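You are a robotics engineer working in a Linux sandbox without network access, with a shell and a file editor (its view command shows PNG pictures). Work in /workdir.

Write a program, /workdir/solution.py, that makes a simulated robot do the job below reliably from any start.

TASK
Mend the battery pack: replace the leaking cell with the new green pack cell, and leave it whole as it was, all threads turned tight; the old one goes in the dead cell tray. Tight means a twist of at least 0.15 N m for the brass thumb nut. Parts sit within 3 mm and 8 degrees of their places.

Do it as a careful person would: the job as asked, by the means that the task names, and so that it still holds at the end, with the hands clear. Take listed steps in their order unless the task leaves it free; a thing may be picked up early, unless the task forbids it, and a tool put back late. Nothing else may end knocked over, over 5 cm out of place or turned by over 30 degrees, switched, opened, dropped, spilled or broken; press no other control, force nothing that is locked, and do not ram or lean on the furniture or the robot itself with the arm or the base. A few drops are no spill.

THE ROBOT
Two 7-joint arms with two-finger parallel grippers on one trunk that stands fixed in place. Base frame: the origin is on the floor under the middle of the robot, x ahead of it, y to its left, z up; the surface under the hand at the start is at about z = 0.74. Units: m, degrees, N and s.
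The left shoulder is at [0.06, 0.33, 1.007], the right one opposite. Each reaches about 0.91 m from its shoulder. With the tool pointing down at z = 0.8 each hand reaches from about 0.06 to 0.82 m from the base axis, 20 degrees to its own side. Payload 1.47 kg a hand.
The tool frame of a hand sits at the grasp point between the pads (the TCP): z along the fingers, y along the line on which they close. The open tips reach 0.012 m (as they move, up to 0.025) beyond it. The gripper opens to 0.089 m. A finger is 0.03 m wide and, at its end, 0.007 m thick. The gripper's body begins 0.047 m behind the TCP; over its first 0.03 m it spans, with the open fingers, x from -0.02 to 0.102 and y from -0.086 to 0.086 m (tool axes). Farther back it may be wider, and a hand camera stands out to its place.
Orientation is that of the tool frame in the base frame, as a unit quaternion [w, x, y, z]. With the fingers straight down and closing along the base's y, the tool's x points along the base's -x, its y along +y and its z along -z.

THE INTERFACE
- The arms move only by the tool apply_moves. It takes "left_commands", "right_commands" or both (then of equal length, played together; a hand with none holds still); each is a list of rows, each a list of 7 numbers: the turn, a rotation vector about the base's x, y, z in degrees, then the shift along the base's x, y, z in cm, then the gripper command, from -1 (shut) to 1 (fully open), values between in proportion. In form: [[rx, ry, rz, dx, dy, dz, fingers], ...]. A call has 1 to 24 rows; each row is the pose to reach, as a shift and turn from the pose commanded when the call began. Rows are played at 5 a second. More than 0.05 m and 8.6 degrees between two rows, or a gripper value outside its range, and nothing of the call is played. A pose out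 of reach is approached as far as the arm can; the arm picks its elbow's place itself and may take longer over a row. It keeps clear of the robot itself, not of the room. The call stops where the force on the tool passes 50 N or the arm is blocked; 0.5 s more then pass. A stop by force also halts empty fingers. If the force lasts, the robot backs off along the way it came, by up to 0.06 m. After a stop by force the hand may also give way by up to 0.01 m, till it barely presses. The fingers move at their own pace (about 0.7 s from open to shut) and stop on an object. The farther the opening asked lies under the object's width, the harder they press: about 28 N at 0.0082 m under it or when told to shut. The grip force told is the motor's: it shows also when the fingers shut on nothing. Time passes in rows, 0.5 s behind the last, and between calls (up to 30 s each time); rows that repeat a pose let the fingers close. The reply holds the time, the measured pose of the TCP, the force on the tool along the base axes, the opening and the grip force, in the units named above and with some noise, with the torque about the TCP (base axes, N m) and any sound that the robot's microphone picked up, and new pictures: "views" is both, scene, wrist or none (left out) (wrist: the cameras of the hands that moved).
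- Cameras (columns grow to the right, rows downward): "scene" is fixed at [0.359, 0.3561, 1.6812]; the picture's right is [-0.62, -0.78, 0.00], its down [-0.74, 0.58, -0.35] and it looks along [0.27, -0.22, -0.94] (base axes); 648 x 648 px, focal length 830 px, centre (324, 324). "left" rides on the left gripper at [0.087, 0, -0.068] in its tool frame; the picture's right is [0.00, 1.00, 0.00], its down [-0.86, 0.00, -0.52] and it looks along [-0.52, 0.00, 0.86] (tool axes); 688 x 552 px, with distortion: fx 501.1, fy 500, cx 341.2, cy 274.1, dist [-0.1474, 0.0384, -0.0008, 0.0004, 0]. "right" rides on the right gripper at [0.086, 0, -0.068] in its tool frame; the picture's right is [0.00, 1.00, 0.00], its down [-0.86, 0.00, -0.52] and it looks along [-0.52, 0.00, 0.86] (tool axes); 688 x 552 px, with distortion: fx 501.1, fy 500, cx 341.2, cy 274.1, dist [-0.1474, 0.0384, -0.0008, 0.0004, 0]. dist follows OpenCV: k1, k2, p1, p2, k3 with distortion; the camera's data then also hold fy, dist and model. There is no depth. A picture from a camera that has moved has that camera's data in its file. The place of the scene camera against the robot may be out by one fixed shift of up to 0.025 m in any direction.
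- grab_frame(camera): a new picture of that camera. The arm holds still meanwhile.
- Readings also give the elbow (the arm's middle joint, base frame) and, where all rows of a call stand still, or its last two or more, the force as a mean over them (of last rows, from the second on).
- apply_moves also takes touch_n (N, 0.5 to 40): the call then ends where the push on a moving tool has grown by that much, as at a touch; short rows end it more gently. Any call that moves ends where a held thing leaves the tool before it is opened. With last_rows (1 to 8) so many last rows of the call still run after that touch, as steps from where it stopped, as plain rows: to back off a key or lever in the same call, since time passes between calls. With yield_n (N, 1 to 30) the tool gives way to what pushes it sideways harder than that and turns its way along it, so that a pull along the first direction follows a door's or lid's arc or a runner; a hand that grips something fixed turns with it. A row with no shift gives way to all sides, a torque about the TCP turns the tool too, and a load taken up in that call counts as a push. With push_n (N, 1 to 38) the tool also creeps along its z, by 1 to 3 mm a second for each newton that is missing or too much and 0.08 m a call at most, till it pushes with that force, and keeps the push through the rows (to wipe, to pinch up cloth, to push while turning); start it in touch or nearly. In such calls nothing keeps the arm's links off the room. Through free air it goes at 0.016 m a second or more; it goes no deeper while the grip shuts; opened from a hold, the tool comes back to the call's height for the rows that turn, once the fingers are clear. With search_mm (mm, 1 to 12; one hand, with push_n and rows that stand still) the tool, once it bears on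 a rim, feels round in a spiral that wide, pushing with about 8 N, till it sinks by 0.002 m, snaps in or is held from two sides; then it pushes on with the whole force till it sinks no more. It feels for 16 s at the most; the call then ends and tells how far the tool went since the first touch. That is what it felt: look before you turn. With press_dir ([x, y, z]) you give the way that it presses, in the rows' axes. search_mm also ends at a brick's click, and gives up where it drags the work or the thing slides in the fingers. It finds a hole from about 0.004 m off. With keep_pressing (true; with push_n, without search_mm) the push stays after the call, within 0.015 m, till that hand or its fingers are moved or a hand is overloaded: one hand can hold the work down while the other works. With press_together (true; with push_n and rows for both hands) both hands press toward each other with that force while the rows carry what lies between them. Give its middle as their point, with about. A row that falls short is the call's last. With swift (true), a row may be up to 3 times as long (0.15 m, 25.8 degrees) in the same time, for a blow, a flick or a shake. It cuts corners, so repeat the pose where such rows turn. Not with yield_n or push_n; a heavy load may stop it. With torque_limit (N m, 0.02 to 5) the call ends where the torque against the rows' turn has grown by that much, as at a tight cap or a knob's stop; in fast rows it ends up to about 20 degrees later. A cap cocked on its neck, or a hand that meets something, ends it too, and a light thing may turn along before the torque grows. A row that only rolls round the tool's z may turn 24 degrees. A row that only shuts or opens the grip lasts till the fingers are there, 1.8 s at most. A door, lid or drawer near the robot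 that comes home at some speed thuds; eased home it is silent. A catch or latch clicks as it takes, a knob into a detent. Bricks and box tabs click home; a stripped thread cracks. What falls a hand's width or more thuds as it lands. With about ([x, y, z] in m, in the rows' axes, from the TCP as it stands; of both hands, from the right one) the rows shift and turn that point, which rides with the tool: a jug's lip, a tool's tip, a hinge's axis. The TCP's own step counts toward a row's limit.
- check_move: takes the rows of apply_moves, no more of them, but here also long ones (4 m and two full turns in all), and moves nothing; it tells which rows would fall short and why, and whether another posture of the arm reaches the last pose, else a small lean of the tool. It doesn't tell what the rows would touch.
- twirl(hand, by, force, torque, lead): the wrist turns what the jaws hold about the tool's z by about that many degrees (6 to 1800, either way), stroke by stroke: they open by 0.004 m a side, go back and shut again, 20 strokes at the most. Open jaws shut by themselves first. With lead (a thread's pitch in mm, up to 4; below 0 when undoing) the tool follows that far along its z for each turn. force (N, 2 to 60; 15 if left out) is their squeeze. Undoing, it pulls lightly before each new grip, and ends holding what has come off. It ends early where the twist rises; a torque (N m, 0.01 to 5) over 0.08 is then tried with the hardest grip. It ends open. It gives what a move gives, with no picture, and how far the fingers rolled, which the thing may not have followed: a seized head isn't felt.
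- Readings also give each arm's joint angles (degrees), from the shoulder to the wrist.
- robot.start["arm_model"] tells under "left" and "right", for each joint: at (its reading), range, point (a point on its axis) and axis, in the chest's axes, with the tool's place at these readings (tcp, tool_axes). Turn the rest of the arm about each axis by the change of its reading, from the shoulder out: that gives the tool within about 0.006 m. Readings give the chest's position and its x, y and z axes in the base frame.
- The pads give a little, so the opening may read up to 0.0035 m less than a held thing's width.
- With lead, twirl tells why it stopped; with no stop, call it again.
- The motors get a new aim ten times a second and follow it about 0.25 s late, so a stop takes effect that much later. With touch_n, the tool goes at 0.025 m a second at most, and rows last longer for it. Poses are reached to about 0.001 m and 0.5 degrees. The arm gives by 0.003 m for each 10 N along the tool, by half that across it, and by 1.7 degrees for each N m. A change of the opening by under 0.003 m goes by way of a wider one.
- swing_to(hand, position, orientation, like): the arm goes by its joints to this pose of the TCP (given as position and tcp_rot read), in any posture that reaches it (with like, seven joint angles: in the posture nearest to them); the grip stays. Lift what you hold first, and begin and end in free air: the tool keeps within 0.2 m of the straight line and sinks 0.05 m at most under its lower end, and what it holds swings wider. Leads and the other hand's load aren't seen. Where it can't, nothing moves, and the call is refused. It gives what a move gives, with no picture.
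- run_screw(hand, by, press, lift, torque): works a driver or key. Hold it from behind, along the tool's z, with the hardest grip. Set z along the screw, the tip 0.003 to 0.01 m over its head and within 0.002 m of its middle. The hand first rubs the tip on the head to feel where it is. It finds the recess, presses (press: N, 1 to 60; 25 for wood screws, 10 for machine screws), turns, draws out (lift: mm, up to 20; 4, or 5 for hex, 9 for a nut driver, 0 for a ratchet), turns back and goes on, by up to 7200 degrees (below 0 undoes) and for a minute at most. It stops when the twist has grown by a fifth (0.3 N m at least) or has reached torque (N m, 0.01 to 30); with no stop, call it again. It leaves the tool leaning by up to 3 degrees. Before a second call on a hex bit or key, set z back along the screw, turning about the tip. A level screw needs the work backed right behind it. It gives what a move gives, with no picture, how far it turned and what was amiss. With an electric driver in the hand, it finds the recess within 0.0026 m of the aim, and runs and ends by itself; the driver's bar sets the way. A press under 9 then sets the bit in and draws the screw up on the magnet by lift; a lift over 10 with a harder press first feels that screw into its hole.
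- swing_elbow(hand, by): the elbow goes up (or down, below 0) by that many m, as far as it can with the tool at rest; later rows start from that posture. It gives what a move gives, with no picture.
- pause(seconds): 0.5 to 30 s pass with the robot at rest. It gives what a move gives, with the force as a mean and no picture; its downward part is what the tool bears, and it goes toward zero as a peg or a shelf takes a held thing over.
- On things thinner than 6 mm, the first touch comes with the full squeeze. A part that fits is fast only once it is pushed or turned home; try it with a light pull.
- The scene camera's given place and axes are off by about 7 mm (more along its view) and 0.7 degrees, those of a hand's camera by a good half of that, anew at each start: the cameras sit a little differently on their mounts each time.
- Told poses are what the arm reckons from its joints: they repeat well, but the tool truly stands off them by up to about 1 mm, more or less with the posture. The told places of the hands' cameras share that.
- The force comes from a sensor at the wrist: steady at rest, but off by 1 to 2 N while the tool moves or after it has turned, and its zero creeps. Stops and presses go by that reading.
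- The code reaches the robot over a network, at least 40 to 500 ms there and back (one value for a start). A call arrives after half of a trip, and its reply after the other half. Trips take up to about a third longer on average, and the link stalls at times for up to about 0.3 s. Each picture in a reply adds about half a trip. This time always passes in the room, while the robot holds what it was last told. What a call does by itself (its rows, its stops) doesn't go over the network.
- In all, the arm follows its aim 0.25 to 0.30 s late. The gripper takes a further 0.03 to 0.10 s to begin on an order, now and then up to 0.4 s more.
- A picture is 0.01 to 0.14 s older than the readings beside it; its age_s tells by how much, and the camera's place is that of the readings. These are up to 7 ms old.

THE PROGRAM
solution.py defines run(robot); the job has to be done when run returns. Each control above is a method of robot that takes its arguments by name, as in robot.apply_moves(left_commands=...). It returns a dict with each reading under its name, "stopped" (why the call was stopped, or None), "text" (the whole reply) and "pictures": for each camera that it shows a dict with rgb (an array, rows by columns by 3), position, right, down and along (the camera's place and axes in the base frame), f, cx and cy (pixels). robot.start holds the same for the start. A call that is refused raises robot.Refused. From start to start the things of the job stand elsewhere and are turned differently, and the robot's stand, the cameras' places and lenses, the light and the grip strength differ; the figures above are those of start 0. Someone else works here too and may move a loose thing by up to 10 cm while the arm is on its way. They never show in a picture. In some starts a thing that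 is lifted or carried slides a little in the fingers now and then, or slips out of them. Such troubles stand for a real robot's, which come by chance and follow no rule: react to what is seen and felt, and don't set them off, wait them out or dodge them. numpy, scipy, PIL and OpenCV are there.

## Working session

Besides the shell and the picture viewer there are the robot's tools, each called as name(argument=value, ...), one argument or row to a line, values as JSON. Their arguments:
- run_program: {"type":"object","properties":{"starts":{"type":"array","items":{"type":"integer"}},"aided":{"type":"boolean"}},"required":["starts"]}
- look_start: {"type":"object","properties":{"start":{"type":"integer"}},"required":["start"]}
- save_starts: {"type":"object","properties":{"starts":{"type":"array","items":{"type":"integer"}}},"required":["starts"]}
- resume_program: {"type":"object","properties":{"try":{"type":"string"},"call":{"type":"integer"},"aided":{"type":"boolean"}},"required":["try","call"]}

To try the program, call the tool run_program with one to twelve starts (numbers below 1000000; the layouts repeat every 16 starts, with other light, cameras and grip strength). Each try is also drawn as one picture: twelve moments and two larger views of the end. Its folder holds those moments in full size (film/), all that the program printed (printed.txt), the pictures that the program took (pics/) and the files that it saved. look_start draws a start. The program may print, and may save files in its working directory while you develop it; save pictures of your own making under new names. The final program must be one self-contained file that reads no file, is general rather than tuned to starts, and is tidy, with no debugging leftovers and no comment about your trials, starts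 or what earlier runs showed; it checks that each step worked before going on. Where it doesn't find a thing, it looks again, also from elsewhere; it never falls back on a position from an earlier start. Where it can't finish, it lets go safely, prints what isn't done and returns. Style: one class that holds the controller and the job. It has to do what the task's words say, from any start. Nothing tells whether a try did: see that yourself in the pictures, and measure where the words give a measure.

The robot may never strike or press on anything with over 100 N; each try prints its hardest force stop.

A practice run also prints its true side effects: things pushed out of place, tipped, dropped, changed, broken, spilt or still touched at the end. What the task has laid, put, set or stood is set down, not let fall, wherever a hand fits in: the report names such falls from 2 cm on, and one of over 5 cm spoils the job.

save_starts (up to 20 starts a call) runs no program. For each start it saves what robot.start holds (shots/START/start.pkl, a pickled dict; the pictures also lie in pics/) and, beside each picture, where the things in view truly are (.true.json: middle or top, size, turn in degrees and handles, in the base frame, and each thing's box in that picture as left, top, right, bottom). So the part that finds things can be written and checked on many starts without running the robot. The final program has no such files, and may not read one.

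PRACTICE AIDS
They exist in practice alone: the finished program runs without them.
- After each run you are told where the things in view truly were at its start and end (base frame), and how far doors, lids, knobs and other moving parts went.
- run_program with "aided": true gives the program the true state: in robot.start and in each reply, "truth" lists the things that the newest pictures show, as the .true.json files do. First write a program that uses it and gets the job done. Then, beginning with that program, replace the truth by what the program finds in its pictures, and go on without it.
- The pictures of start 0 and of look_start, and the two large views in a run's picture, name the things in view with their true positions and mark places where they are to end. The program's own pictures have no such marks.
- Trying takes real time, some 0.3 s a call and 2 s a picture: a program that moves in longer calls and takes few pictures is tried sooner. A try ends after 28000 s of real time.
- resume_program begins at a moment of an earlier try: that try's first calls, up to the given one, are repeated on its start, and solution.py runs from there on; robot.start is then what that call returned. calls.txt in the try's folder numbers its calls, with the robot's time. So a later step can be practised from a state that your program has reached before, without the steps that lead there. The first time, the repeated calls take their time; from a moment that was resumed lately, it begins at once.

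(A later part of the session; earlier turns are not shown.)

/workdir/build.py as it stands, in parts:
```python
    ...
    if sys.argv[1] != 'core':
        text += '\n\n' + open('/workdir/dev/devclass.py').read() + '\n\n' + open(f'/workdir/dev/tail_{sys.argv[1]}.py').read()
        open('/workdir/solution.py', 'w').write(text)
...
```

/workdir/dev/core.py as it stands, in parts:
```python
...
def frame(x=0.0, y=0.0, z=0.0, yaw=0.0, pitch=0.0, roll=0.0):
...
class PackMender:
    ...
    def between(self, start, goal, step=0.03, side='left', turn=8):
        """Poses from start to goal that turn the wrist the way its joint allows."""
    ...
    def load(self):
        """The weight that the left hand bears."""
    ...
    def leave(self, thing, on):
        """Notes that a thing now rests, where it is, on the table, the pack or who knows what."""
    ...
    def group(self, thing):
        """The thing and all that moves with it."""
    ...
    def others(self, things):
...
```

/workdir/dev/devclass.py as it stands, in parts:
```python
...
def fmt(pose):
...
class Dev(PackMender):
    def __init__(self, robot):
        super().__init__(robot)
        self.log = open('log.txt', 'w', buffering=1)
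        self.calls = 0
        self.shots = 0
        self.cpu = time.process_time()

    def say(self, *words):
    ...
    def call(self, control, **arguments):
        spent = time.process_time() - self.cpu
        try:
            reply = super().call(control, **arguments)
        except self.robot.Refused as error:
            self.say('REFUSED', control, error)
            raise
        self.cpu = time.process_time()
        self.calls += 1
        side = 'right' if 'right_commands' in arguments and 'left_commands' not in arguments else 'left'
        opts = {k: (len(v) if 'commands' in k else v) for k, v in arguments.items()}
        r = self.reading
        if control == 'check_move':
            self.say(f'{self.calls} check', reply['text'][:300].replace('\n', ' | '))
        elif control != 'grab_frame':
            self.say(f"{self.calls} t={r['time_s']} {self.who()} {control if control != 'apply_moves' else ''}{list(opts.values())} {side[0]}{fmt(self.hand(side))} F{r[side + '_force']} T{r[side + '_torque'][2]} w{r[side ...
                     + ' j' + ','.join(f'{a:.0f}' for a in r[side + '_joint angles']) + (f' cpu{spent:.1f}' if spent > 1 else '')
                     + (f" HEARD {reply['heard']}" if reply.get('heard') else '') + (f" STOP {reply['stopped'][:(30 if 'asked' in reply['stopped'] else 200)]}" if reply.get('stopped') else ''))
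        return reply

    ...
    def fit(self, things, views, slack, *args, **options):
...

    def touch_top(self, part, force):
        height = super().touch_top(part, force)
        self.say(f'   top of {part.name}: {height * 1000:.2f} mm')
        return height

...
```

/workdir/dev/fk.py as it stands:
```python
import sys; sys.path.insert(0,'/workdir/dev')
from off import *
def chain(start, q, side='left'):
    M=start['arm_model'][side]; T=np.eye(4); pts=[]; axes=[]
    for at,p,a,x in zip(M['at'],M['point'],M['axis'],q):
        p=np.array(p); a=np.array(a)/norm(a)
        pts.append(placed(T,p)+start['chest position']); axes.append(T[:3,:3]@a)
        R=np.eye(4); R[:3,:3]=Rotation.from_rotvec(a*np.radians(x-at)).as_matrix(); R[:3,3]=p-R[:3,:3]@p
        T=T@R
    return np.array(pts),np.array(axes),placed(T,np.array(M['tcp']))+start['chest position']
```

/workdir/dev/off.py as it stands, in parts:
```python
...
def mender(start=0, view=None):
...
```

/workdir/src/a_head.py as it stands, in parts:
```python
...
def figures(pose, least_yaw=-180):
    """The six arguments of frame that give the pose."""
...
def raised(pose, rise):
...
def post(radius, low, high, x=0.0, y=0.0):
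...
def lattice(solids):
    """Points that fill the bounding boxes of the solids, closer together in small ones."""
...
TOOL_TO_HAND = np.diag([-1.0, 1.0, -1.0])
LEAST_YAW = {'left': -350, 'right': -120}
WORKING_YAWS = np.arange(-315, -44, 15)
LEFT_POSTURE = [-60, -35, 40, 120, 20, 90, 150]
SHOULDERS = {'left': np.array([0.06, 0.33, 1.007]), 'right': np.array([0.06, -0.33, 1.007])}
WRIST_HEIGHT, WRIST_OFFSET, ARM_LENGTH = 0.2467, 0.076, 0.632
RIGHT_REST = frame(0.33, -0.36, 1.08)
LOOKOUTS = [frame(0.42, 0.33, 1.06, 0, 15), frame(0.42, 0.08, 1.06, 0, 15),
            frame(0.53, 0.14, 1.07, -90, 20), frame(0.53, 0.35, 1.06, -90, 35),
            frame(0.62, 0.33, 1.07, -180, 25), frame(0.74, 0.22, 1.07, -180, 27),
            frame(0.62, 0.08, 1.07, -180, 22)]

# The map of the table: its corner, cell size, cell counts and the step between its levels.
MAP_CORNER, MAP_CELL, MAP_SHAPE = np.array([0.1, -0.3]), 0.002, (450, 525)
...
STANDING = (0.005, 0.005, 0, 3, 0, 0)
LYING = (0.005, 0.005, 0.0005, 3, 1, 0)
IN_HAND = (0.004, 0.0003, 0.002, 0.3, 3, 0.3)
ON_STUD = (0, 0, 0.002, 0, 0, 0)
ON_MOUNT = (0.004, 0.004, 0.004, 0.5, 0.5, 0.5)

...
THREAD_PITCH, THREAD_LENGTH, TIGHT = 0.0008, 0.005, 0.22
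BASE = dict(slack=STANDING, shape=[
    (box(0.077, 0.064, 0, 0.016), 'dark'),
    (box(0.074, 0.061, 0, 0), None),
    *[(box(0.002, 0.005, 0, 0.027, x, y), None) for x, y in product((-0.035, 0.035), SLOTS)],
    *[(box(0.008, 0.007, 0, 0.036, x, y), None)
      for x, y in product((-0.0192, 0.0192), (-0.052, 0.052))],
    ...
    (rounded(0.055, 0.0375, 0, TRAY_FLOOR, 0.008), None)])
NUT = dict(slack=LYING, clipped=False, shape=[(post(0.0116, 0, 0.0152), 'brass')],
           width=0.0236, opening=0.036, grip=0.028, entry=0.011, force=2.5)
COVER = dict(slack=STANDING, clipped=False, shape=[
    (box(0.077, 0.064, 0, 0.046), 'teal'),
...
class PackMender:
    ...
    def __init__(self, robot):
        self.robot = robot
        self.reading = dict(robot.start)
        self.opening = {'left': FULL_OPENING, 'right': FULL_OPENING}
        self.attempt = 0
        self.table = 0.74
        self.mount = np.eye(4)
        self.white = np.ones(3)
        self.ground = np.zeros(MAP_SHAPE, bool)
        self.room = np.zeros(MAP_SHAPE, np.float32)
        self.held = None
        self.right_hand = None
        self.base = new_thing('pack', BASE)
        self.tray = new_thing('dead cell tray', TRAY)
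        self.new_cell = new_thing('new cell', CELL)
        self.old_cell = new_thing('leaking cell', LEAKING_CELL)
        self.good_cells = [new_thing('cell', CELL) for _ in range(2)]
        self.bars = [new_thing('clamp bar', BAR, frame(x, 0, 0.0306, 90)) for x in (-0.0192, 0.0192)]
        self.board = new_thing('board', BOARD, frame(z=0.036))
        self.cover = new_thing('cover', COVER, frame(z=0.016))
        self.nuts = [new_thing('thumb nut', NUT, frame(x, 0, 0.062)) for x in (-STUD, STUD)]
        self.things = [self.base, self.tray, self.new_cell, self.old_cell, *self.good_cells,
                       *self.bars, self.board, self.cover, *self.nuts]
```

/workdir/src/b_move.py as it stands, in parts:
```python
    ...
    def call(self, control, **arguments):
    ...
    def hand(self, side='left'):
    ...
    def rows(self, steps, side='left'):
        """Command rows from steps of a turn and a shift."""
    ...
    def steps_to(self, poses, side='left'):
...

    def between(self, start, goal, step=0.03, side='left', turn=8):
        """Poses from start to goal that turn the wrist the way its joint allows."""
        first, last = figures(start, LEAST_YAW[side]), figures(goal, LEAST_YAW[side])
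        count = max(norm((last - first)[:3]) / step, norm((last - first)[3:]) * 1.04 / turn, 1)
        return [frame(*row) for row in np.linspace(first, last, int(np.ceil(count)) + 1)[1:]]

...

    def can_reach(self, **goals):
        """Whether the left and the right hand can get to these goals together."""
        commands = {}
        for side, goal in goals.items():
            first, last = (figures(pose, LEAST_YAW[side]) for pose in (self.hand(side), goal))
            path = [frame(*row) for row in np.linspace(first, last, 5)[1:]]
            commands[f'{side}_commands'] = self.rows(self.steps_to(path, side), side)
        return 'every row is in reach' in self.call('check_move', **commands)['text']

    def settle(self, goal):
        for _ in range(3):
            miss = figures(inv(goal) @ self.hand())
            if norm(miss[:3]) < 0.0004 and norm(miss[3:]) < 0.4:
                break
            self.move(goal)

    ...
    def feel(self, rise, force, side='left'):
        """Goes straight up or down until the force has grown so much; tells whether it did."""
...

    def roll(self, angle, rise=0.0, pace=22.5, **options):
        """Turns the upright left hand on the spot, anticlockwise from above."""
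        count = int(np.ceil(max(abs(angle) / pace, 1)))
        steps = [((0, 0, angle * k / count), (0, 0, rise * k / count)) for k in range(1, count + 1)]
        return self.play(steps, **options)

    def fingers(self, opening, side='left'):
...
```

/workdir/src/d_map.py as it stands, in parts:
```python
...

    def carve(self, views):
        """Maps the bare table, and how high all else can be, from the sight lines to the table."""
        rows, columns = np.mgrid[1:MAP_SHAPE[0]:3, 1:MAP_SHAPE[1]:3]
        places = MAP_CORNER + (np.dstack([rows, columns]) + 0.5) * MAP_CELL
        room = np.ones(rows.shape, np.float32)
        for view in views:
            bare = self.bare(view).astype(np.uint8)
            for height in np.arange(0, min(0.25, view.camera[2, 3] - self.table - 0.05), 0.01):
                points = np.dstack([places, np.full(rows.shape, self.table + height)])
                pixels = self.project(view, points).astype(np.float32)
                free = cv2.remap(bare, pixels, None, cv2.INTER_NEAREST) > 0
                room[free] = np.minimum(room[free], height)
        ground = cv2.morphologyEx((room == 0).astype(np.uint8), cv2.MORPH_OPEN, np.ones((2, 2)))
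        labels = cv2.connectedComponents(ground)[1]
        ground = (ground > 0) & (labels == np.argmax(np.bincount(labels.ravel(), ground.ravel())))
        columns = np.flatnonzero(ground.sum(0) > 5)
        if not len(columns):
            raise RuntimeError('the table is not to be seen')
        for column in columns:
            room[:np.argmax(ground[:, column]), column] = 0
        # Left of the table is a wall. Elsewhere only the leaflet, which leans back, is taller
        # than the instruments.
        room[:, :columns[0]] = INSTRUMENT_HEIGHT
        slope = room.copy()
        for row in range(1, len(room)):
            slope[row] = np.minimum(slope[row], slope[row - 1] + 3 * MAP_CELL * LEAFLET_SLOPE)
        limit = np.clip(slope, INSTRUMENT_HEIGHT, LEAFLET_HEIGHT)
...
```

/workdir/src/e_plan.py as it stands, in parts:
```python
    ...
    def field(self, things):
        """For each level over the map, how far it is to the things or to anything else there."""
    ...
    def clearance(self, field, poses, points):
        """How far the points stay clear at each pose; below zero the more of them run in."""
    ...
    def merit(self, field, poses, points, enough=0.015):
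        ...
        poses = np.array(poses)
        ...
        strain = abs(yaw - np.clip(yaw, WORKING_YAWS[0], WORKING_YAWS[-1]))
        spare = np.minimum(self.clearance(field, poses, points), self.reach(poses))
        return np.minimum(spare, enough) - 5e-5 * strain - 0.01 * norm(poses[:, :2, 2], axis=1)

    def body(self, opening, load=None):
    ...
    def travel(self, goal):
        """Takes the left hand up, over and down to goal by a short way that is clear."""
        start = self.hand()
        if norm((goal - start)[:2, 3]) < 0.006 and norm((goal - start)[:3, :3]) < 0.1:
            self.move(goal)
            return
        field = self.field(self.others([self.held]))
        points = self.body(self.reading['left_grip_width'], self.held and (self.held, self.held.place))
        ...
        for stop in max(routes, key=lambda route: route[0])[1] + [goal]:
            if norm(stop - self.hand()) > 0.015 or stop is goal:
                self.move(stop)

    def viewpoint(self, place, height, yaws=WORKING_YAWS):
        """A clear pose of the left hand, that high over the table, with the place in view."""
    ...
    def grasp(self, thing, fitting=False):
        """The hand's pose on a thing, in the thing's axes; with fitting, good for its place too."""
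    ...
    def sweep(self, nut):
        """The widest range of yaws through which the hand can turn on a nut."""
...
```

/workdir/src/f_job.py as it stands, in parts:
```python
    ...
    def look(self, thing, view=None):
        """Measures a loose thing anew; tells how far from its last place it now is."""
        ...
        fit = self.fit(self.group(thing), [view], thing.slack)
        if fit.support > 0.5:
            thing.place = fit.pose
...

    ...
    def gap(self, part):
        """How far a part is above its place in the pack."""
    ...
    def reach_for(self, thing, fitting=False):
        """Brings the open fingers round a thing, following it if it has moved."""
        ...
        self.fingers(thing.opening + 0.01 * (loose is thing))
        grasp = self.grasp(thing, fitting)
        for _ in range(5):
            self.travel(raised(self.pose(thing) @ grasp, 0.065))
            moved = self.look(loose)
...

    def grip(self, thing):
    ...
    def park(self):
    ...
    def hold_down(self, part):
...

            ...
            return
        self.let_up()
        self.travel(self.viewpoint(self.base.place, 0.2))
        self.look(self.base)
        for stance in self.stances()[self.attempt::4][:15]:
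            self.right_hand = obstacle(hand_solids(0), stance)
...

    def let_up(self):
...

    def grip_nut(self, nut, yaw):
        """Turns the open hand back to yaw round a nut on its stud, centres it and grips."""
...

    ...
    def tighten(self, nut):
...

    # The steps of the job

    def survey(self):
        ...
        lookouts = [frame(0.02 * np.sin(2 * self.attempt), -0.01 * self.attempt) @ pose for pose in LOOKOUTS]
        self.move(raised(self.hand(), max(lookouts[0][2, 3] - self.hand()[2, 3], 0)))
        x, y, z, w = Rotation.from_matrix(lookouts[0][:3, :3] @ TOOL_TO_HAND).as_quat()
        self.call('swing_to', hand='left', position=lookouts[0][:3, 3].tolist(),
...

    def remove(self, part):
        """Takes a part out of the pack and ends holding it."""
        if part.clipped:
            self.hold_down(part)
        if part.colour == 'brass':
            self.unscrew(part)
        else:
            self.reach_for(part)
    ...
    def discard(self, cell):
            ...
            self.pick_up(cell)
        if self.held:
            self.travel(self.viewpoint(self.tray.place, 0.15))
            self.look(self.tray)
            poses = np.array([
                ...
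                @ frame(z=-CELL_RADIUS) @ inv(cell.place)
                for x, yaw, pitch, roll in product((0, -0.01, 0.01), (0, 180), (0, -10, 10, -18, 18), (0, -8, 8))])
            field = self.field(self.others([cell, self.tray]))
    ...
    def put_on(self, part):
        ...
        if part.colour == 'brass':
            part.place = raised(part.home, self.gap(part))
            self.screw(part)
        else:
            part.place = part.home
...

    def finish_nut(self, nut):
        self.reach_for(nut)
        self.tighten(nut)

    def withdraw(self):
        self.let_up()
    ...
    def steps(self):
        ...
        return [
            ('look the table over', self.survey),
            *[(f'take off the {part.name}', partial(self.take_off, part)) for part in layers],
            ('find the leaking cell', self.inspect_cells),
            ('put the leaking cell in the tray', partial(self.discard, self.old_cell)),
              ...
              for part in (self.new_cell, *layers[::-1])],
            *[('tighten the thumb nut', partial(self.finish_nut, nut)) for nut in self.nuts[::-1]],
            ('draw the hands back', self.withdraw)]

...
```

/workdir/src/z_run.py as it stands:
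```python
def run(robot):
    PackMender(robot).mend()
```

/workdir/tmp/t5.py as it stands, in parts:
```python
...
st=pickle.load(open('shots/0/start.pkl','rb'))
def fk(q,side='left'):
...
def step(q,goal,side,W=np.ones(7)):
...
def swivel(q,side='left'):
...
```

View /workdir/tmp/v.png

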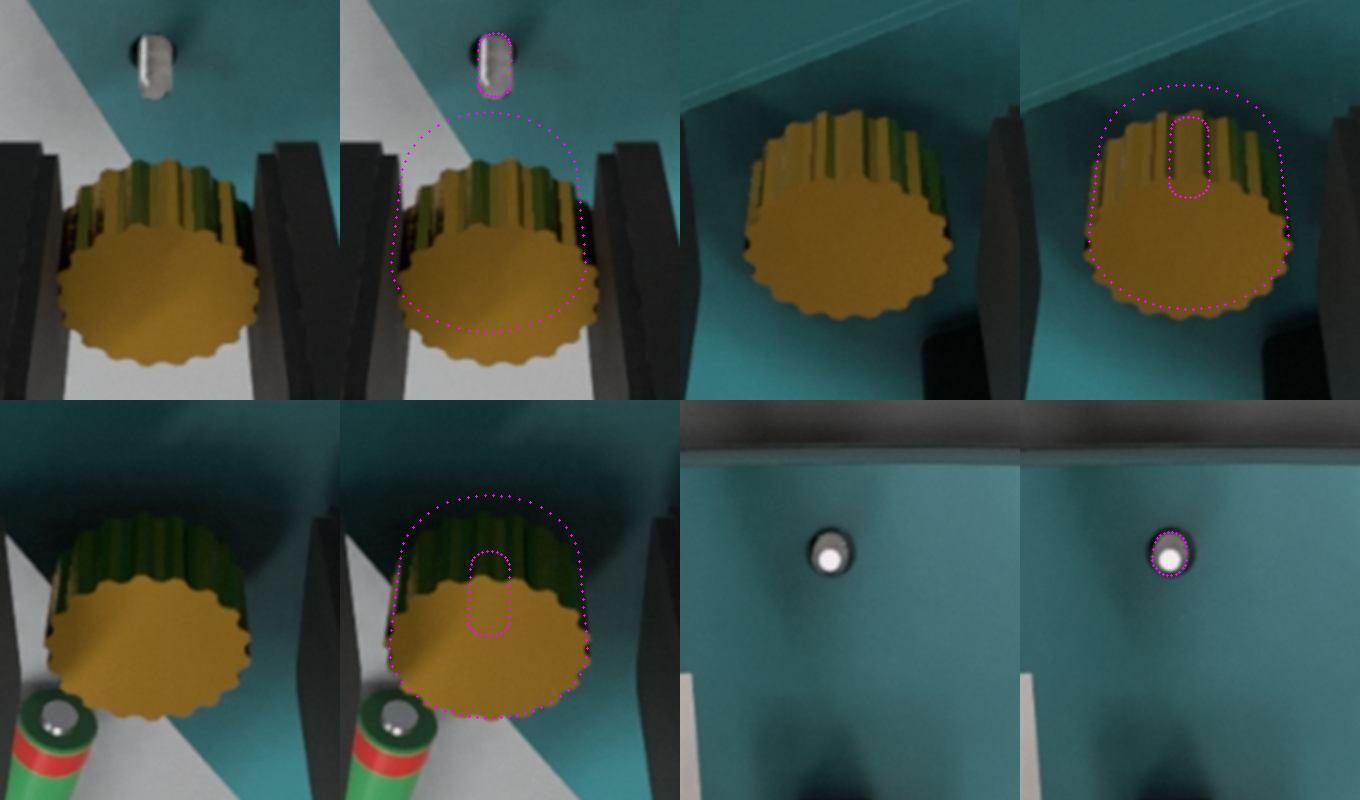

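```bash
cd /workdir; cat > tmp/t7.py <<'E'
import sys; sys.path.insert(0,'/workdir/tmp')
import t5; from t5 import *
def bulge(q):
    P,A,H=fk(q)
    s=np.sign(A[3][1]) or 1
    ys=[(P[3]+0.06*A[3])[1]+0.05,P[3][1]+0.05,(P[5]+0.055*A[5])[1]+0.05,P[6][1]+0.045,(H@[-0.115,0,0.08,1])[1]+0.02]
    return max(ys),H
L=[frame(0.62,0.08,1.07,-180,22),frame(0.74,0.22,1.07,-180,27),frame(0.62,0.33,1.07,-180,25),frame(0.53,0.35,1.06,-90,35),frame(0.53,0.14,1.07,-90,20),frame(0.43,0.12,1.06,-40,15),frame(0.43,0.33,1.06,-30,15)]
m=mender(0)
for like in ([75,30,-45,95,25,75,0],):
  q=np.array(like,float); H=fk(q)[2]
  for p in m.between(H,L[0],0.01,'left',3): q=step(q,p,'left')
  print(q.round(),swivel(q))
  for s in range(16):
    q0=np.array(pickle.load(open(f'shots/{s}/start.pkl','rb'))['left_joint angles'])
    R=[bulge(q0+(q-q0)*t) for t in np.linspace(0,1,30)]
    H0=R[0][1]; d=L[0][:3,3]-H0[:3,3]; d/=norm(d)
    print(s,fmt(H0),'sw %.0f'%swivel(q0),'bulge start %.3f max %.3f'%(R[0][0],max(r[0] for r in R)),'minz %.3f'%min(r[1][2,3] for r in R),'dev %.3f'%max(norm(np.cross(r[1][:3,3]-H0[:3,3],d)) for r in R),'maxx %.2f'%max(r[1][0,3] for r in R))
  for a,b in zip(L,L[1:]):
    sw=[]
    for p in m.between(a,b,0.01,'left',3): q=step(q,p,'left'); sw.append(swivel(q))
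    print(q.round(),'sw %.0f..%.0f end %.0f'%(min(sw),max(sw),sw[-1]),'bulge %.3f'%bulge(q)[0])
E
python tmp/t7.py
```

```text
[ 80.  20. -63.  93.  12.  56.  17.] 20.97770158926562
0 [0.3522 0.4015 1.1069 | -0.1 -0.1 0.1] sw 21 bulge start 0.466 max 0.500 minz 1.046 dev 0.083 maxx 0.62
1 [0.4030 0.3371 1.0572 | -0.1 -0.0 0.0] sw 29 bulge start 0.412 max 0.448 minz 1.039 dev 0.057 maxx 0.62
2 [0.3591 0.3952 1.1066 | -0.1 0.1 0.0] sw 36 bulge start 0.447 max 0.502 minz 1.050 dev 0.084 maxx 0.62
3 [0.4647 0.3393 1.1064 | -0.1 0.1 0.0] sw 26 bulge start 0.419 max 0.448 minz 1.047 dev 0.055 maxx 0.62
4 [0.3233 0.4558 0.9974 | -0.1 0.0 0.0] sw 10 bulge start 0.511 max 0.523 minz 0.997 dev 0.087 maxx 0.62
5 [0.3704 0.3735 1.1075 | -0.1 -0.0 0.1] sw 34 bulge start 0.434 max 0.487 minz 1.050 dev 0.077 maxx 0.62
6 [0.4113 0.4911 1.0848 | -0.1 0.0 0.0] sw 7 bulge start 0.552 max 0.552 minz 1.035 dev 0.084 maxx 0.62
7 [0.5146 0.4129 1.0337 | 0.1 0.0 0.1] sw 19 bulge start 0.483 max 0.483 minz 1.032 dev 0.058 maxx 0.63
8 [0.4538 0.4572 1.0928 | -0.1 0.0 0.0] sw 29 bulge start 0.507 max 0.520 minz 1.047 dev 0.066 maxx 0.63
9 [0.3700 0.3841 1.1074 | 0.3 -0.2 -0.1] sw 37 bulge start 0.439 max 0.495 minz 1.050 dev 0.080 maxx 0.62
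10 [0.3870 0.3509 1.0502 | 0.1 0.1 0.1] sw -41 bulge start 0.587 max 0.587 minz 1.050 dev 0.025 maxx 0.62
11 [0.4108 0.4401 1.0986 | 0.0 0.1 0.0] sw 10 bulge start 0.509 max 0.514 minz 1.039 dev 0.077 maxx 0.62
12 [0.4651 0.3956 1.0012 | 0.1 -0.1 0.0] sw 31 bulge start 0.453 max 0.458 minz 1.001 dev 0.074 maxx 0.62
13 [0.4182 0.3400 1.0182 | 0.0 0.0 -0.1] sw 39 bulge start 0.403 max 0.446 minz 1.018 dev 0.075 maxx 0.62
14 [0.3702 0.4735 1.0916 | -0.0 -0.0 0.0] sw 12 bulge start 0.528 max 0.540 minz 1.039 dev 0.090 maxx 0.62
15 [0.4138 0.3390 1.1069 | 0.0 0.0 0.0] sw 41 bulge start 0.404 max 0.466 minz 1.053 dev 0.070 maxx 0.62
[ 49.  32. -54.  80.  28.  54.  -5.] sw 21..28 end 28 bulge 0.326
[ 71.  -8. -68. 112. -11.  46.   7.] sw -9..27 end -9 bulge 0.474
[ 55.   2. -42. 105. -33.  84. 110.] sw -11..2 end 2 bulge 0.418
[ 59.  16. -34.  84.  -9.  92. 115.] sw 2..11 end 11 bulge 0.345
[ 66.   3. -36.  97.  -1.  95. 170.] sw 2..11 end 2 bulge 0.392
[ 56. -15. -45. 110. -15.  95. 164.] sw -14..1 end -14 bulge 0.490
```

```bash
cd /workdir; cat > tmp/t7.py <<'E'
import sys; sys.path.insert(0,'/workdir/tmp')
import t5; from t5 import *
def bulge(q):
    P,A,H=fk(q)
    ys=[(P[3]+0.06*A[3])[1]+0.05,P[3][1]+0.05,(P[5]+0.055*A[5])[1]+0.05,P[6][1]+0.045,(H@[-0.115,0,0.08,1])[1]+0.02]
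    return max(ys),H
m=mender(0)
L0=frame(0.62,0.08,1.07,-180,22)
q=np.array([85,30,-60,93,20,60,10],float); H=fk(q)[2]
for p in m.between(H,L0,0.01,'left',3): q=step(q,p,'left')
print(q.round(),swivel(q))
for s in range(16):
    q0=np.array(pickle.load(open(f'shots/{s}/start.pkl','rb'))['left_joint angles'])
    H=fk(q0)[2]; b0=bulge(q0)[0]; bs=[]
    for t in np.linspace(0,1,20):
        G=H.copy(); G[:3,3]+=t*(np.array([0.42,0.26,1.1])-H[:3,3]); q0=step(q0,G,'left'); bs.append(bulge(q0)[0])
    R=[bulge(q0+(q-q0)*t) for t in np.linspace(0,1,30)]
    print(s,q0.round(),'sw %.0f'%swivel(q0),'bulge start %.3f line %.3f swing %.3f'%(b0,max(bs),max(r[0] for r in R)),'minz %.3f'%min(r[1][2,3] for r in R))
E
python tmp/t7.py; cat dev/sub.py
```

```text
[ 84.  24. -69.  93.  17.  57.  14.] 25.920801273891136
0 [-41. -29.  38. 115.  18.  88. 173.] sw 28 bulge start 0.466 line 0.466 swing 0.442 minz 1.033
1 [-47. -32.  42. 115.  21.  90. 170.] sw 33 bulge start 0.412 line 0.412 swing 0.443 minz 1.036
2 [-59. -39.  48. 114.  28.  93. 164.] sw 44 bulge start 0.447 line 0.447 swing 0.446 minz 1.042
3 [-56. -36.  46. 115.  26.  92. 166.] sw 41 bulge start 0.419 line 0.419 swing 0.445 minz 1.040
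4 [-34. -27.  34. 116.  15.  87. 176.] sw 23 bulge start 0.511 line 0.511 swing 0.442 minz 1.030
5 [-55. -36.  46. 115.  25.  92. 166.] sw 40 bulge start 0.434 line 0.434 swing 0.445 minz 1.040
6 [-34. -27.  34. 116.  15.  87. 176.] sw 23 bulge start 0.552 line 0.552 swing 0.442 minz 1.030
7 [-65. -43.  50. 114.  31.  96. 160.] sw 51 bulge start 0.483 line 0.483 swing 0.449 minz 1.046
8 [-69. -46.  51. 113.  34.  98. 157.] sw 56 bulge start 0.507 line 0.507 swing 0.453 minz 1.049
9 [-59. -39.  48. 115.  28.  93. 164.] sw 44 bulge start 0.439 line 0.439 swing 0.446 minz 1.043
10 [  62.  -29.  -38.  115.  -17.   88. -152.] sw -27 bulge start 0.587 line 0.587 swing 0.539 minz 1.056
11 [-33. -27.  33. 116.  14.  87. 177.] sw 22 bulge start 0.509 line 0.509 swing 0.442 minz 1.030
12 [-65. -43.  50. 114.  32.  96. 159.] sw 52 bulge start 0.453 line 0.453 swing 0.449 minz 1.047
13 [-62. -40.  49. 114.  29.  94. 162.] sw 47 bulge start 0.403 line 0.403 swing 0.447 minz 1.044
14 [-40. -29.  38. 115.  17.  88. 174.] sw 27 bulge start 0.528 line 0.528 swing 0.442 minz 1.032
15 [-62. -41.  49. 114.  30.  95. 161.] sw 48 bulge start 0.404 line 0.404 swing 0.448 minz 1.044
def sub(p, *pairs):
    p='/workdir/src/'+p if not p.startswith('/') else p
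    s=open(p).read()
    for a,b in pairs:
        assert s.count(a)==1, (p,a,s.count(a))
        s=s.replace(a,b)
    open(p,'w').write(s)
```

```bash
cd /workdir; cat > tmp/e1.py <<'E'
import sys; sys.path.insert(0,'dev'); from sub import sub
sub('a_head.py',
("""LEAST_YAW = {'left': -350, 'right': -120}
WORKING_YAWS = np.arange(-315, -44, 15)
LEFT_POSTURE = [-60, -35, 40, 120, 20, 90, 150]
""","""LEAST_YAW = {'left': -345, 'right': -305}
WORKING_YAWS = np.arange(-300, -29, 15)
LEFT_POSTURE = [85, 25, -65, 93, 18, 58, 12]
"""),
("""RIGHT_REST = frame(0.33, -0.36, 1.08)
LOOKOUTS = [frame(0.42, 0.33, 1.06, 0, 15), frame(0.42, 0.08, 1.06, 0, 15),
            frame(0.53, 0.14, 1.07, -90, 20), frame(0.53, 0.35, 1.06, -90, 35),
            frame(0.62, 0.33, 1.07, -180, 25), frame(0.74, 0.22, 1.07, -180, 27),
            frame(0.62, 0.08, 1.07, -180, 22)]
""","""RIGHT_REST = frame(0.42, -0.36, 1.06, -100)
LOOKOUTS = [frame(0.62, 0.08, 1.07, -180, 22), frame(0.74, 0.22, 1.07, -180, 27),
            frame(0.62, 0.33, 1.07, -180, 25), frame(0.53, 0.35, 1.06, -90, 35),
            frame(0.53, 0.14, 1.07, -90, 20), frame(0.43, 0.12, 1.06, -45, 15),
            frame(0.42, 0.33, 1.06, -25, 15)]
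"""),
("""ON_STUD = (0, 0, 0.002, 0, 0, 0)
""",""),
("""NUT = dict(slack=LYING, clipped=False, shape=[(post(0.0116, 0, 0.0152), 'brass')],
           width=0.0236, opening=0.036, grip=0.028, entry=0.011, force=2.5)
""","""NUT = dict(slack=STANDING, clipped=False, shape=[
    (post(0.0116, 0.004, 0.0151), 'brass'),
    (post(0.0116, 0.0152, 0.0152), 'brass'),
    (post(0.006, 0, 0.004), None)],
    width=0.0236, opening=0.036, grip=0.028, entry=0.011, force=2.5)
"""),
("""        self.table = 0.74
""","""        self.table = 0.74
        self.wall = SHOULDERS['left'][1] + 0.13
        self.arm = robot.start['arm_model']['left']
"""),
("""        self.right_hand = None
""","""        self.right_hand = None
        self.drawn = np.zeros(2)
"""))
sub('d_map.py',
("""        for column in columns:
""","""        self.wall = MAP_CORNER[1] + 3 * MAP_CELL * (columns[-1] + 1)
        for column in columns:
"""))
s=open('src/b_move.py').read()
a=s.index("    def between("); b=s.index("    def can_reach(")
s=s[:a]+'''    def between(self, start, goal, step=0.03, side='left'):
        """Poses from start to goal that turn the wrist the way its joint allows."""
        first, last = figures(start, LEAST_YAW[side]), figures(goal, LEAST_YAW[side])
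        count = max(norm((last - first)[:3]) / step, norm((last - first)[3:]) / 7, 1)
        return [frame(*row) for row in np.linspace(first, last, int(np.ceil(count)) + 1)[1:]]

    def play(self, steps, side='left', **options):
        """Plays the steps; tells whether a touch that was asked for ended them."""
        reply = self.call('apply_moves', **{f'{side}_commands': self.rows(steps, side)}, **options)
        if self.held and self.reading['left_grip_width'] < self.held.width - 0.005:
            thing = self.held
            self.leave(thing, None)
            thing.lost = True
            raise RuntimeError(f'the {thing.name} slipped out of the fingers')
        if reply['stopped'] and 'asked' not in reply['stopped']:
            raise RuntimeError(reply['stopped'])
        return bool(reply['stopped'])

    def linkage(self, angles):
        """The places and axes of the left arm's joints at these angles."""
        pose, places, axes = frame(*self.reading['chest position']), [], []
        for point, axis, turn in zip(self.arm['point'], self.arm['axis'], angles - self.arm['at']):
            pose = pose @ frame(*point)
            places.append(pose[:3, 3].copy())
            axes.append(pose[:3, :3] @ axis)
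            pose[:3, :3] = Rotation.from_rotvec(turn * axes[-1], degrees=True).as_matrix() @ pose[:3, :3]
            pose = pose @ inv(frame(*point))
        return np.array(places), np.array(axes)

    def elbows(self, poses):
        """How far the left elbow will be swung inward at each pose, and the radius of its swing.

        The arm gets from pose to pose by the least turns of its joints, so the elbow wanders.
        """
        angles, swings = np.array(self.reading['left_joint angles'], float), []
        for pose, after in zip(poses, [*poses[1:], poses[-1]]):
            places, axes = self.linkage(angles)
            line = (places[5] - places[0]) / norm(places[5] - places[0])
            inward = np.cross(line, (0, 0, 1))
            side, up = np.array([inward, np.cross(inward, line)]) @ (places[3] - places[0])
            swings.append((np.degrees(np.arctan2(side, up)), np.hypot(side, up)))
            turn = Rotation.from_matrix(after[:3, :3] @ pose[:3, :3].T).as_rotvec()
            effects = np.hstack([np.cross(axes, pose[:3, 3] - places), axes])
            angles += np.degrees(np.r_[(after - pose)[:3, 3], turn] @ np.linalg.pinv(effects, 0.003))
        return np.transpose(swings)

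    def tuck(self, path):
        """Swings the left elbow in so far that the arm stays off the wall on a path.

        Gives as much of the path as that swing serves for.
        """
        for _ in range(3):
            poses = np.array([self.hand(), *path])
            swings, radii = self.elbows(poses)
            wrists = poses[:, 1, 3] + WRIST_HEIGHT * poses[:, 1, 2]
            spare = swings - np.interp(self.wall - wrists, (0.08, 0.16), (48, 14))
            count = max(np.sum(np.maximum.accumulate(spare) - np.minimum.accumulate(spare) < 36), 2)
            path, least = path[:count - 1], spare[:count].min()
            if swings[0] < 0 or 0 < least < 20:
                break
            now, wanted = np.radians([swings[0], min(swings[0] + 8 - least, 75)])
            self.call('swing_elbow', hand='left', by=float(radii[0] * (np.cos(wanted) - np.cos(now))))
        return path

    def eased(self, pose):
        """The pose, leaning toward the shoulder if the left arm is too short for it otherwise."""
        axis = np.cross((0, 0, 1), SHOULDERS['left'] - pose[:3, 3])
        leans = Rotation.from_rotvec(np.outer(range(35), axis / norm(axis)), degrees=True)
        poses = np.tile(pose, (len(leans), 1, 1))
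        poses[:, :3, :3] = leans.as_matrix() @ pose[:3, :3]
        return poses[np.argmax(np.minimum(self.reach(poses), -0.003))]

    def move(self, goal, side='left', step=0.03, **options):
        """Goes straight to goal; tells whether a touch that was asked for ended the move."""
        goal = self.eased(goal) if side == 'left' else goal
        for _ in range(8):
            path = self.between(self.hand(side), goal, step, side)[:24]
            if side == 'left' and norm(goal - self.hand()) > 0.1:
                path = self.tuck(path)
            if self.play(self.steps_to(path + [path[-1]] * (len(path) < 24), side), side, **options):
                return True
            miss = figures(inv(goal) @ self.hand(side))
            if norm(miss[:3]) < 0.004 and norm(miss[3:]) < 3:
                return False
        raise RuntimeError(f'the {side} hand fell short of its goal')

'''+s[b:]
open('src/b_move.py','w').write(s)
sub('b_move.py',
("norm(miss[:3]) < 0.0004 and norm(miss[3:]) < 0.4","norm(miss[:3]) < 0.0008 and norm(miss[3:]) < 0.6"),
('''    def roll(self, angle, rise=0.0, pace=22.5, **options):
        """Turns the upright left hand on the spot, anticlockwise from above."""
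        count = int(np.ceil(max(abs(angle) / pace, 1)))
        steps = [((0, 0, angle * k / count), (0, 0, rise * k / count)) for k in range(1, count + 1)]
        return self.play(steps, **options)
''','''    def roll(self, angle, rise=0.0, pace=22.5):
        """Turns the upright left hand on the spot, anticlockwise from above."""
        count = int(np.ceil(max(abs(angle) / pace, 1)))
        self.play([((0, 0, angle * k / count), (0, 0, rise * k / count)) for k in range(1, count + 1)])
'''))
sub('e_plan.py',
("""        spare = np.minimum(self.clearance(field, poses, points), self.reach(poses))
        return np.minimum(spare, enough) - 5e-5 * strain - 0.01 * norm(poses[:, :2, 2], axis=1)
""","""        wrist = self.wall - 0.065 - poses[:, 1, 3] - WRIST_HEIGHT * poses[:, 1, 2]
        spare = np.min([self.clearance(field, poses, points), self.reach(poses), wrist], 0)
        return np.minimum(spare, enough) - 4e-4 * strain - 0.01 * norm(poses[:, :2, 2], axis=1)
"""),
("""        \"\"\"Rates poses of the left hand by their clearance, reach, lean and the wrist's ease.\"\"\"""",
 """        \"\"\"Rates poses of the left hand by their clearance, reach, lean and the wrist's ease.\"\"\""""),
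("""            if norm(stop - self.hand()) > 0.015 or stop is goal:
""","""            if norm(stop - self.hand()) > 0.015:
"""),
("""            self.move(goal)
            return
        field""","""            self.move(goal)
            return
        field"""))
s=open('src/f_job.py').read()
a=s.index("    def grip_nut("); b=s.index("    # The steps of the job")
s=s[:a]+'''    def wind_up(self, nut, first, last):
        """Brings the open fingers round a nut at the first yaw, ready to turn to the last."""
        self.reach_for(nut)
        self.roll(first - self.yaw(self.hand()))
        self.tuck([self.hand() @ frame(yaw=turn) for turn in np.linspace(0, last - first, 20)])

    def unscrew(self, nut):
        """Turns a nut off its stud and ends holding it."""
        low, high = self.sweep(nut)
        self.wind_up(nut, low, high)
        lead = (high - low) / 360 * THREAD_PITCH
        for stroke in range(int(2 * THREAD_LENGTH / lead)):
            self.grip(nut)
            rise = min(lead, THREAD_LENGTH - self.gap(nut))
            self.roll(high - low, rise, 18 if stroke else 12)
            nut.place = raised(nut.place, rise)
            if self.gap(nut) > THREAD_LENGTH - 1e-5:
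                load = self.load()
                if not self.feel(0.004, 2) and self.load() - load < 1:
                    nut.place = raised(nut.place, 0.004)
                    return
                self.settle(raised(self.hand(), (self.pose(nut) - self.hand())[2, 3] + nut.grip))
            self.fingers(nut.opening)
            self.roll(low - self.yaw(self.hand()))
        raise RuntimeError('the thumb nut does not come loose')

    def screw(self, nut):
        """Turns a nut on its stud down until it is tight."""
        low, high = self.sweep(nut)
        stroke = min(high - low, 180)
        first = (low + high + stroke) / 2
        self.wind_up(nut, first, first - stroke)
        for _ in range(int(1.6 * THREAD_LENGTH / THREAD_PITCH * 360 / stroke)):
            reply = self.call('twirl', hand='left', by=stroke, force=60, torque=TIGHT,
                              lead=THREAD_PITCH * 1000)
            self.opening['left'] = self.reading['left_grip_width']
            if 'torque asked' in (reply['stopped'] or ''):
                break
            self.roll(first - self.yaw(self.hand()))
        else:
            raise RuntimeError('the thumb nut does not get tight')
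        self.fingers(nut.opening)
        self.look(self.base)
        nut.place = raised(nut.home, self.touch_top(nut, nut.force))
        if abs(self.gap(nut)) > 0.0015:
            raise RuntimeError('the thumb nut is stuck above the cover')

    def slide(self, shift):
        """Slides the closed pack over the table by its handle."""
        goal = frame(*shift) @ self.base.place
        self.reach_for(self.cover)
        self.grip(self.cover)
        self.move(frame(*(goal - self.base.place)[:2, 3]) @ self.hand(), step=0.004)
        self.base.place, self.drawn = goal, self.drawn + shift
        self.fingers(self.cover.opening)
        self.move(raised(self.hand(), 0.065))
        self.look(self.base)

'''+s[b:]
open('src/f_job.py','w').write(s)
sub('f_job.py',
("if fit.support > 0.5:","if fit.support > 0.42:"),
("""        self.move(raised(self.hand(), max(lookouts[0][2, 3] - self.hand()[2, 3], 0)))
""","""        self.move(raised(self.hand(), max(1.06 - self.hand()[2, 3], 0)))
        self.move(frame(0.42, 0.26, 1.1, self.yaw(self.hand()) - self.reading['left_joint angles'][6] / 15))
"""),
("""    def remove(self, part):
""","""    def draw_near(self):
        \"\"\"Slides the pack a little toward the shoulder if the arm barely reaches a nut.\"\"\"
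        shifts = np.array([shift for shift in product(np.arange(-6, 7) * 0.005, repeat=2)
                           if norm(self.drawn + shift) < 0.034])
        places = np.array([frame(*shift) @ self.base.place for shift in shifts])
        reach = np.min([self.reach(places @ nut.home @ frame(z=nut.grip + 0.02)) for nut in self.nuts], 0)
        room = self.clearance(self.field(self.others(self.group(self.base))), places,
                              lattice([BASE['shape'][0][0]]))
        best = shifts[np.argmax(np.minimum(reach, 0.015) + np.minimum(room, 0.004) - 0.1 * norm(shifts, axis=1))]
        if best.any():
            self.slide(best)

    def push_back(self):
        if self.drawn.any():
            self.slide(-self.drawn)

    def remove(self, part):
"""),
("""        if part.colour == 'brass':
            yaw = self.sweep(part)[1] + figures(part.place)[3] - figures(self.base.place)[3]
""","""        if part.colour == 'brass':
            yaw = np.mean(self.sweep(part)) + figures(part.place)[3] - figures(self.base.place)[3]
"""),
("""            part.place = raised(part.home, self.gap(part))
            self.screw(part)
""","""            part.place = raised(part.home, self.gap(part))
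            self.screw(part)
"""),
("""    def finish_nut(self, nut):
        self.reach_for(nut)
        self.tighten(nut)

""",""),
("""            *[('tighten the thumb nut', partial(self.finish_nut, nut)) for nut in self.nuts[::-1]],
""","""            ('tighten the first thumb nut again', partial(self.screw, self.nuts[1])),
            ('push the pack back', self.push_back),
"""),
("""            ('look the table over', self.survey),
""","""            ('look the table over', self.survey),
            ('draw the pack near', self.draw_near),
"""),
("""        if self.held:
            self.park()
        for thing""","""        self.let_up()
        if self.held:
            self.park()
        for thing"""),
("""        grasp = self.grasp(thing, fitting)
        for _ in range(5):
""","""        grasp = self.grasp(thing, fitting)
        for _ in range(5):
"""),
("for x, yaw, pitch, roll in product((0, -0.01, 0.01),","for x, yaw, pitch, roll in product((0, -0.014, 0.014),"),
("""        if self.held:
            self.travel(self.viewpoint(self.tray.place, 0.15))
""","""        self.let_up()
        if self.held:
            self.travel(self.viewpoint(self.tray.place, 0.15))
"""))
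sub('/workdir/dev/devclass.py',
("""        super().__init__(robot)
""","""        if 'arm_model' not in robot.start:
            robot.start['arm_model'] = {'left': None}
            robot.start.setdefault('chest position', [0, 0, 1.0071])
        super().__init__(robot)
"""),
("""                     + ' j' +""","""                     + (f' sw{self.elbows([self.hand()])[0][0]:.0f}' if side == 'left' else '') + ' j' +"""),
("F{r[side + '_force']} T{r[side + '_torque'][2]} w{r[side + '_grip_width']}\"","F{r[side + '_force']} T{r[side + '_torque'][2]} w{r[side + '_grip_width']}\"".replace("XX","")),
("""    def touch_top(self""","""    def carve(self, views):
        super().carve(views)
        self.say(f'   wall {self.wall:.3f} ground {self.ground.sum() * MAP_CELL ** 2:.3f}')

    def touch_top(self"""))
E
python tmp/e1.py && python build.py all && python - <<'E'
import sys; sys.path.insert(0,'/workdir/tmp')
import t5; from t5 import *
m=mender(0)
q=np.array(st['left_joint angles'])
print(m.linkage(q+10)[0]-fk(q+10)[0], m.elbows([m.hand()]), swivel(q))
p=m.between(m.hand(),frame(0.5,0.2,0.9,-120))
print(m.elbows([m.hand()]+p)[0].round())
for x in p: q=step(q,x,'left')
print(swivel(q)); print(fmt(m.eased(frame(0.714,0.028,0.9,-100))),fmt(m.eased(frame(0.5,0.028,0.9,-100))))
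E
```

```text
1423 lines
[[ 0.  0.  0.]
 [ 0.  0.  0.]
 [-0. -0. -0.]
 [-0. -0. -0.]
 [-0.  0. -0.]
 [-0.  0. -0.]
 [-0.  0. -0.]] [[20.9879]
 [ 0.1358]] 20.987909989323125
[21. 21. 20. 20. 19. 18. 17. 16. 15. 14. 13. 11. 10.  8.  7.  5.  3.  1. -1.]
-1.866131697844332
[0.7140 0.0280 0.9000 | -100.1 -1.5 5.8] [0.5000 0.0280 0.9000 | -100.0 0.0 0.0]
```

```bash
cd /workdir; python - <<'E'
import sys; sys.path.insert(0,'dev'); from sub import sub
sub('f_job.py',
("""        self.roll(first - self.yaw(self.hand()))
        self.tuck([self.hand() @ frame(yaw=turn) for turn in np.linspace(0, last - first, 20)])
""","""        yaw = self.yaw(self.hand())
        self.tuck([self.hand() @ frame(yaw=stop - yaw)
                   for stop in (*np.linspace(yaw, first, 20), *np.linspace(first, last, 20))])
        self.roll(first - yaw)
"""))
E
python build.py all
```

```text
1425 lines
```

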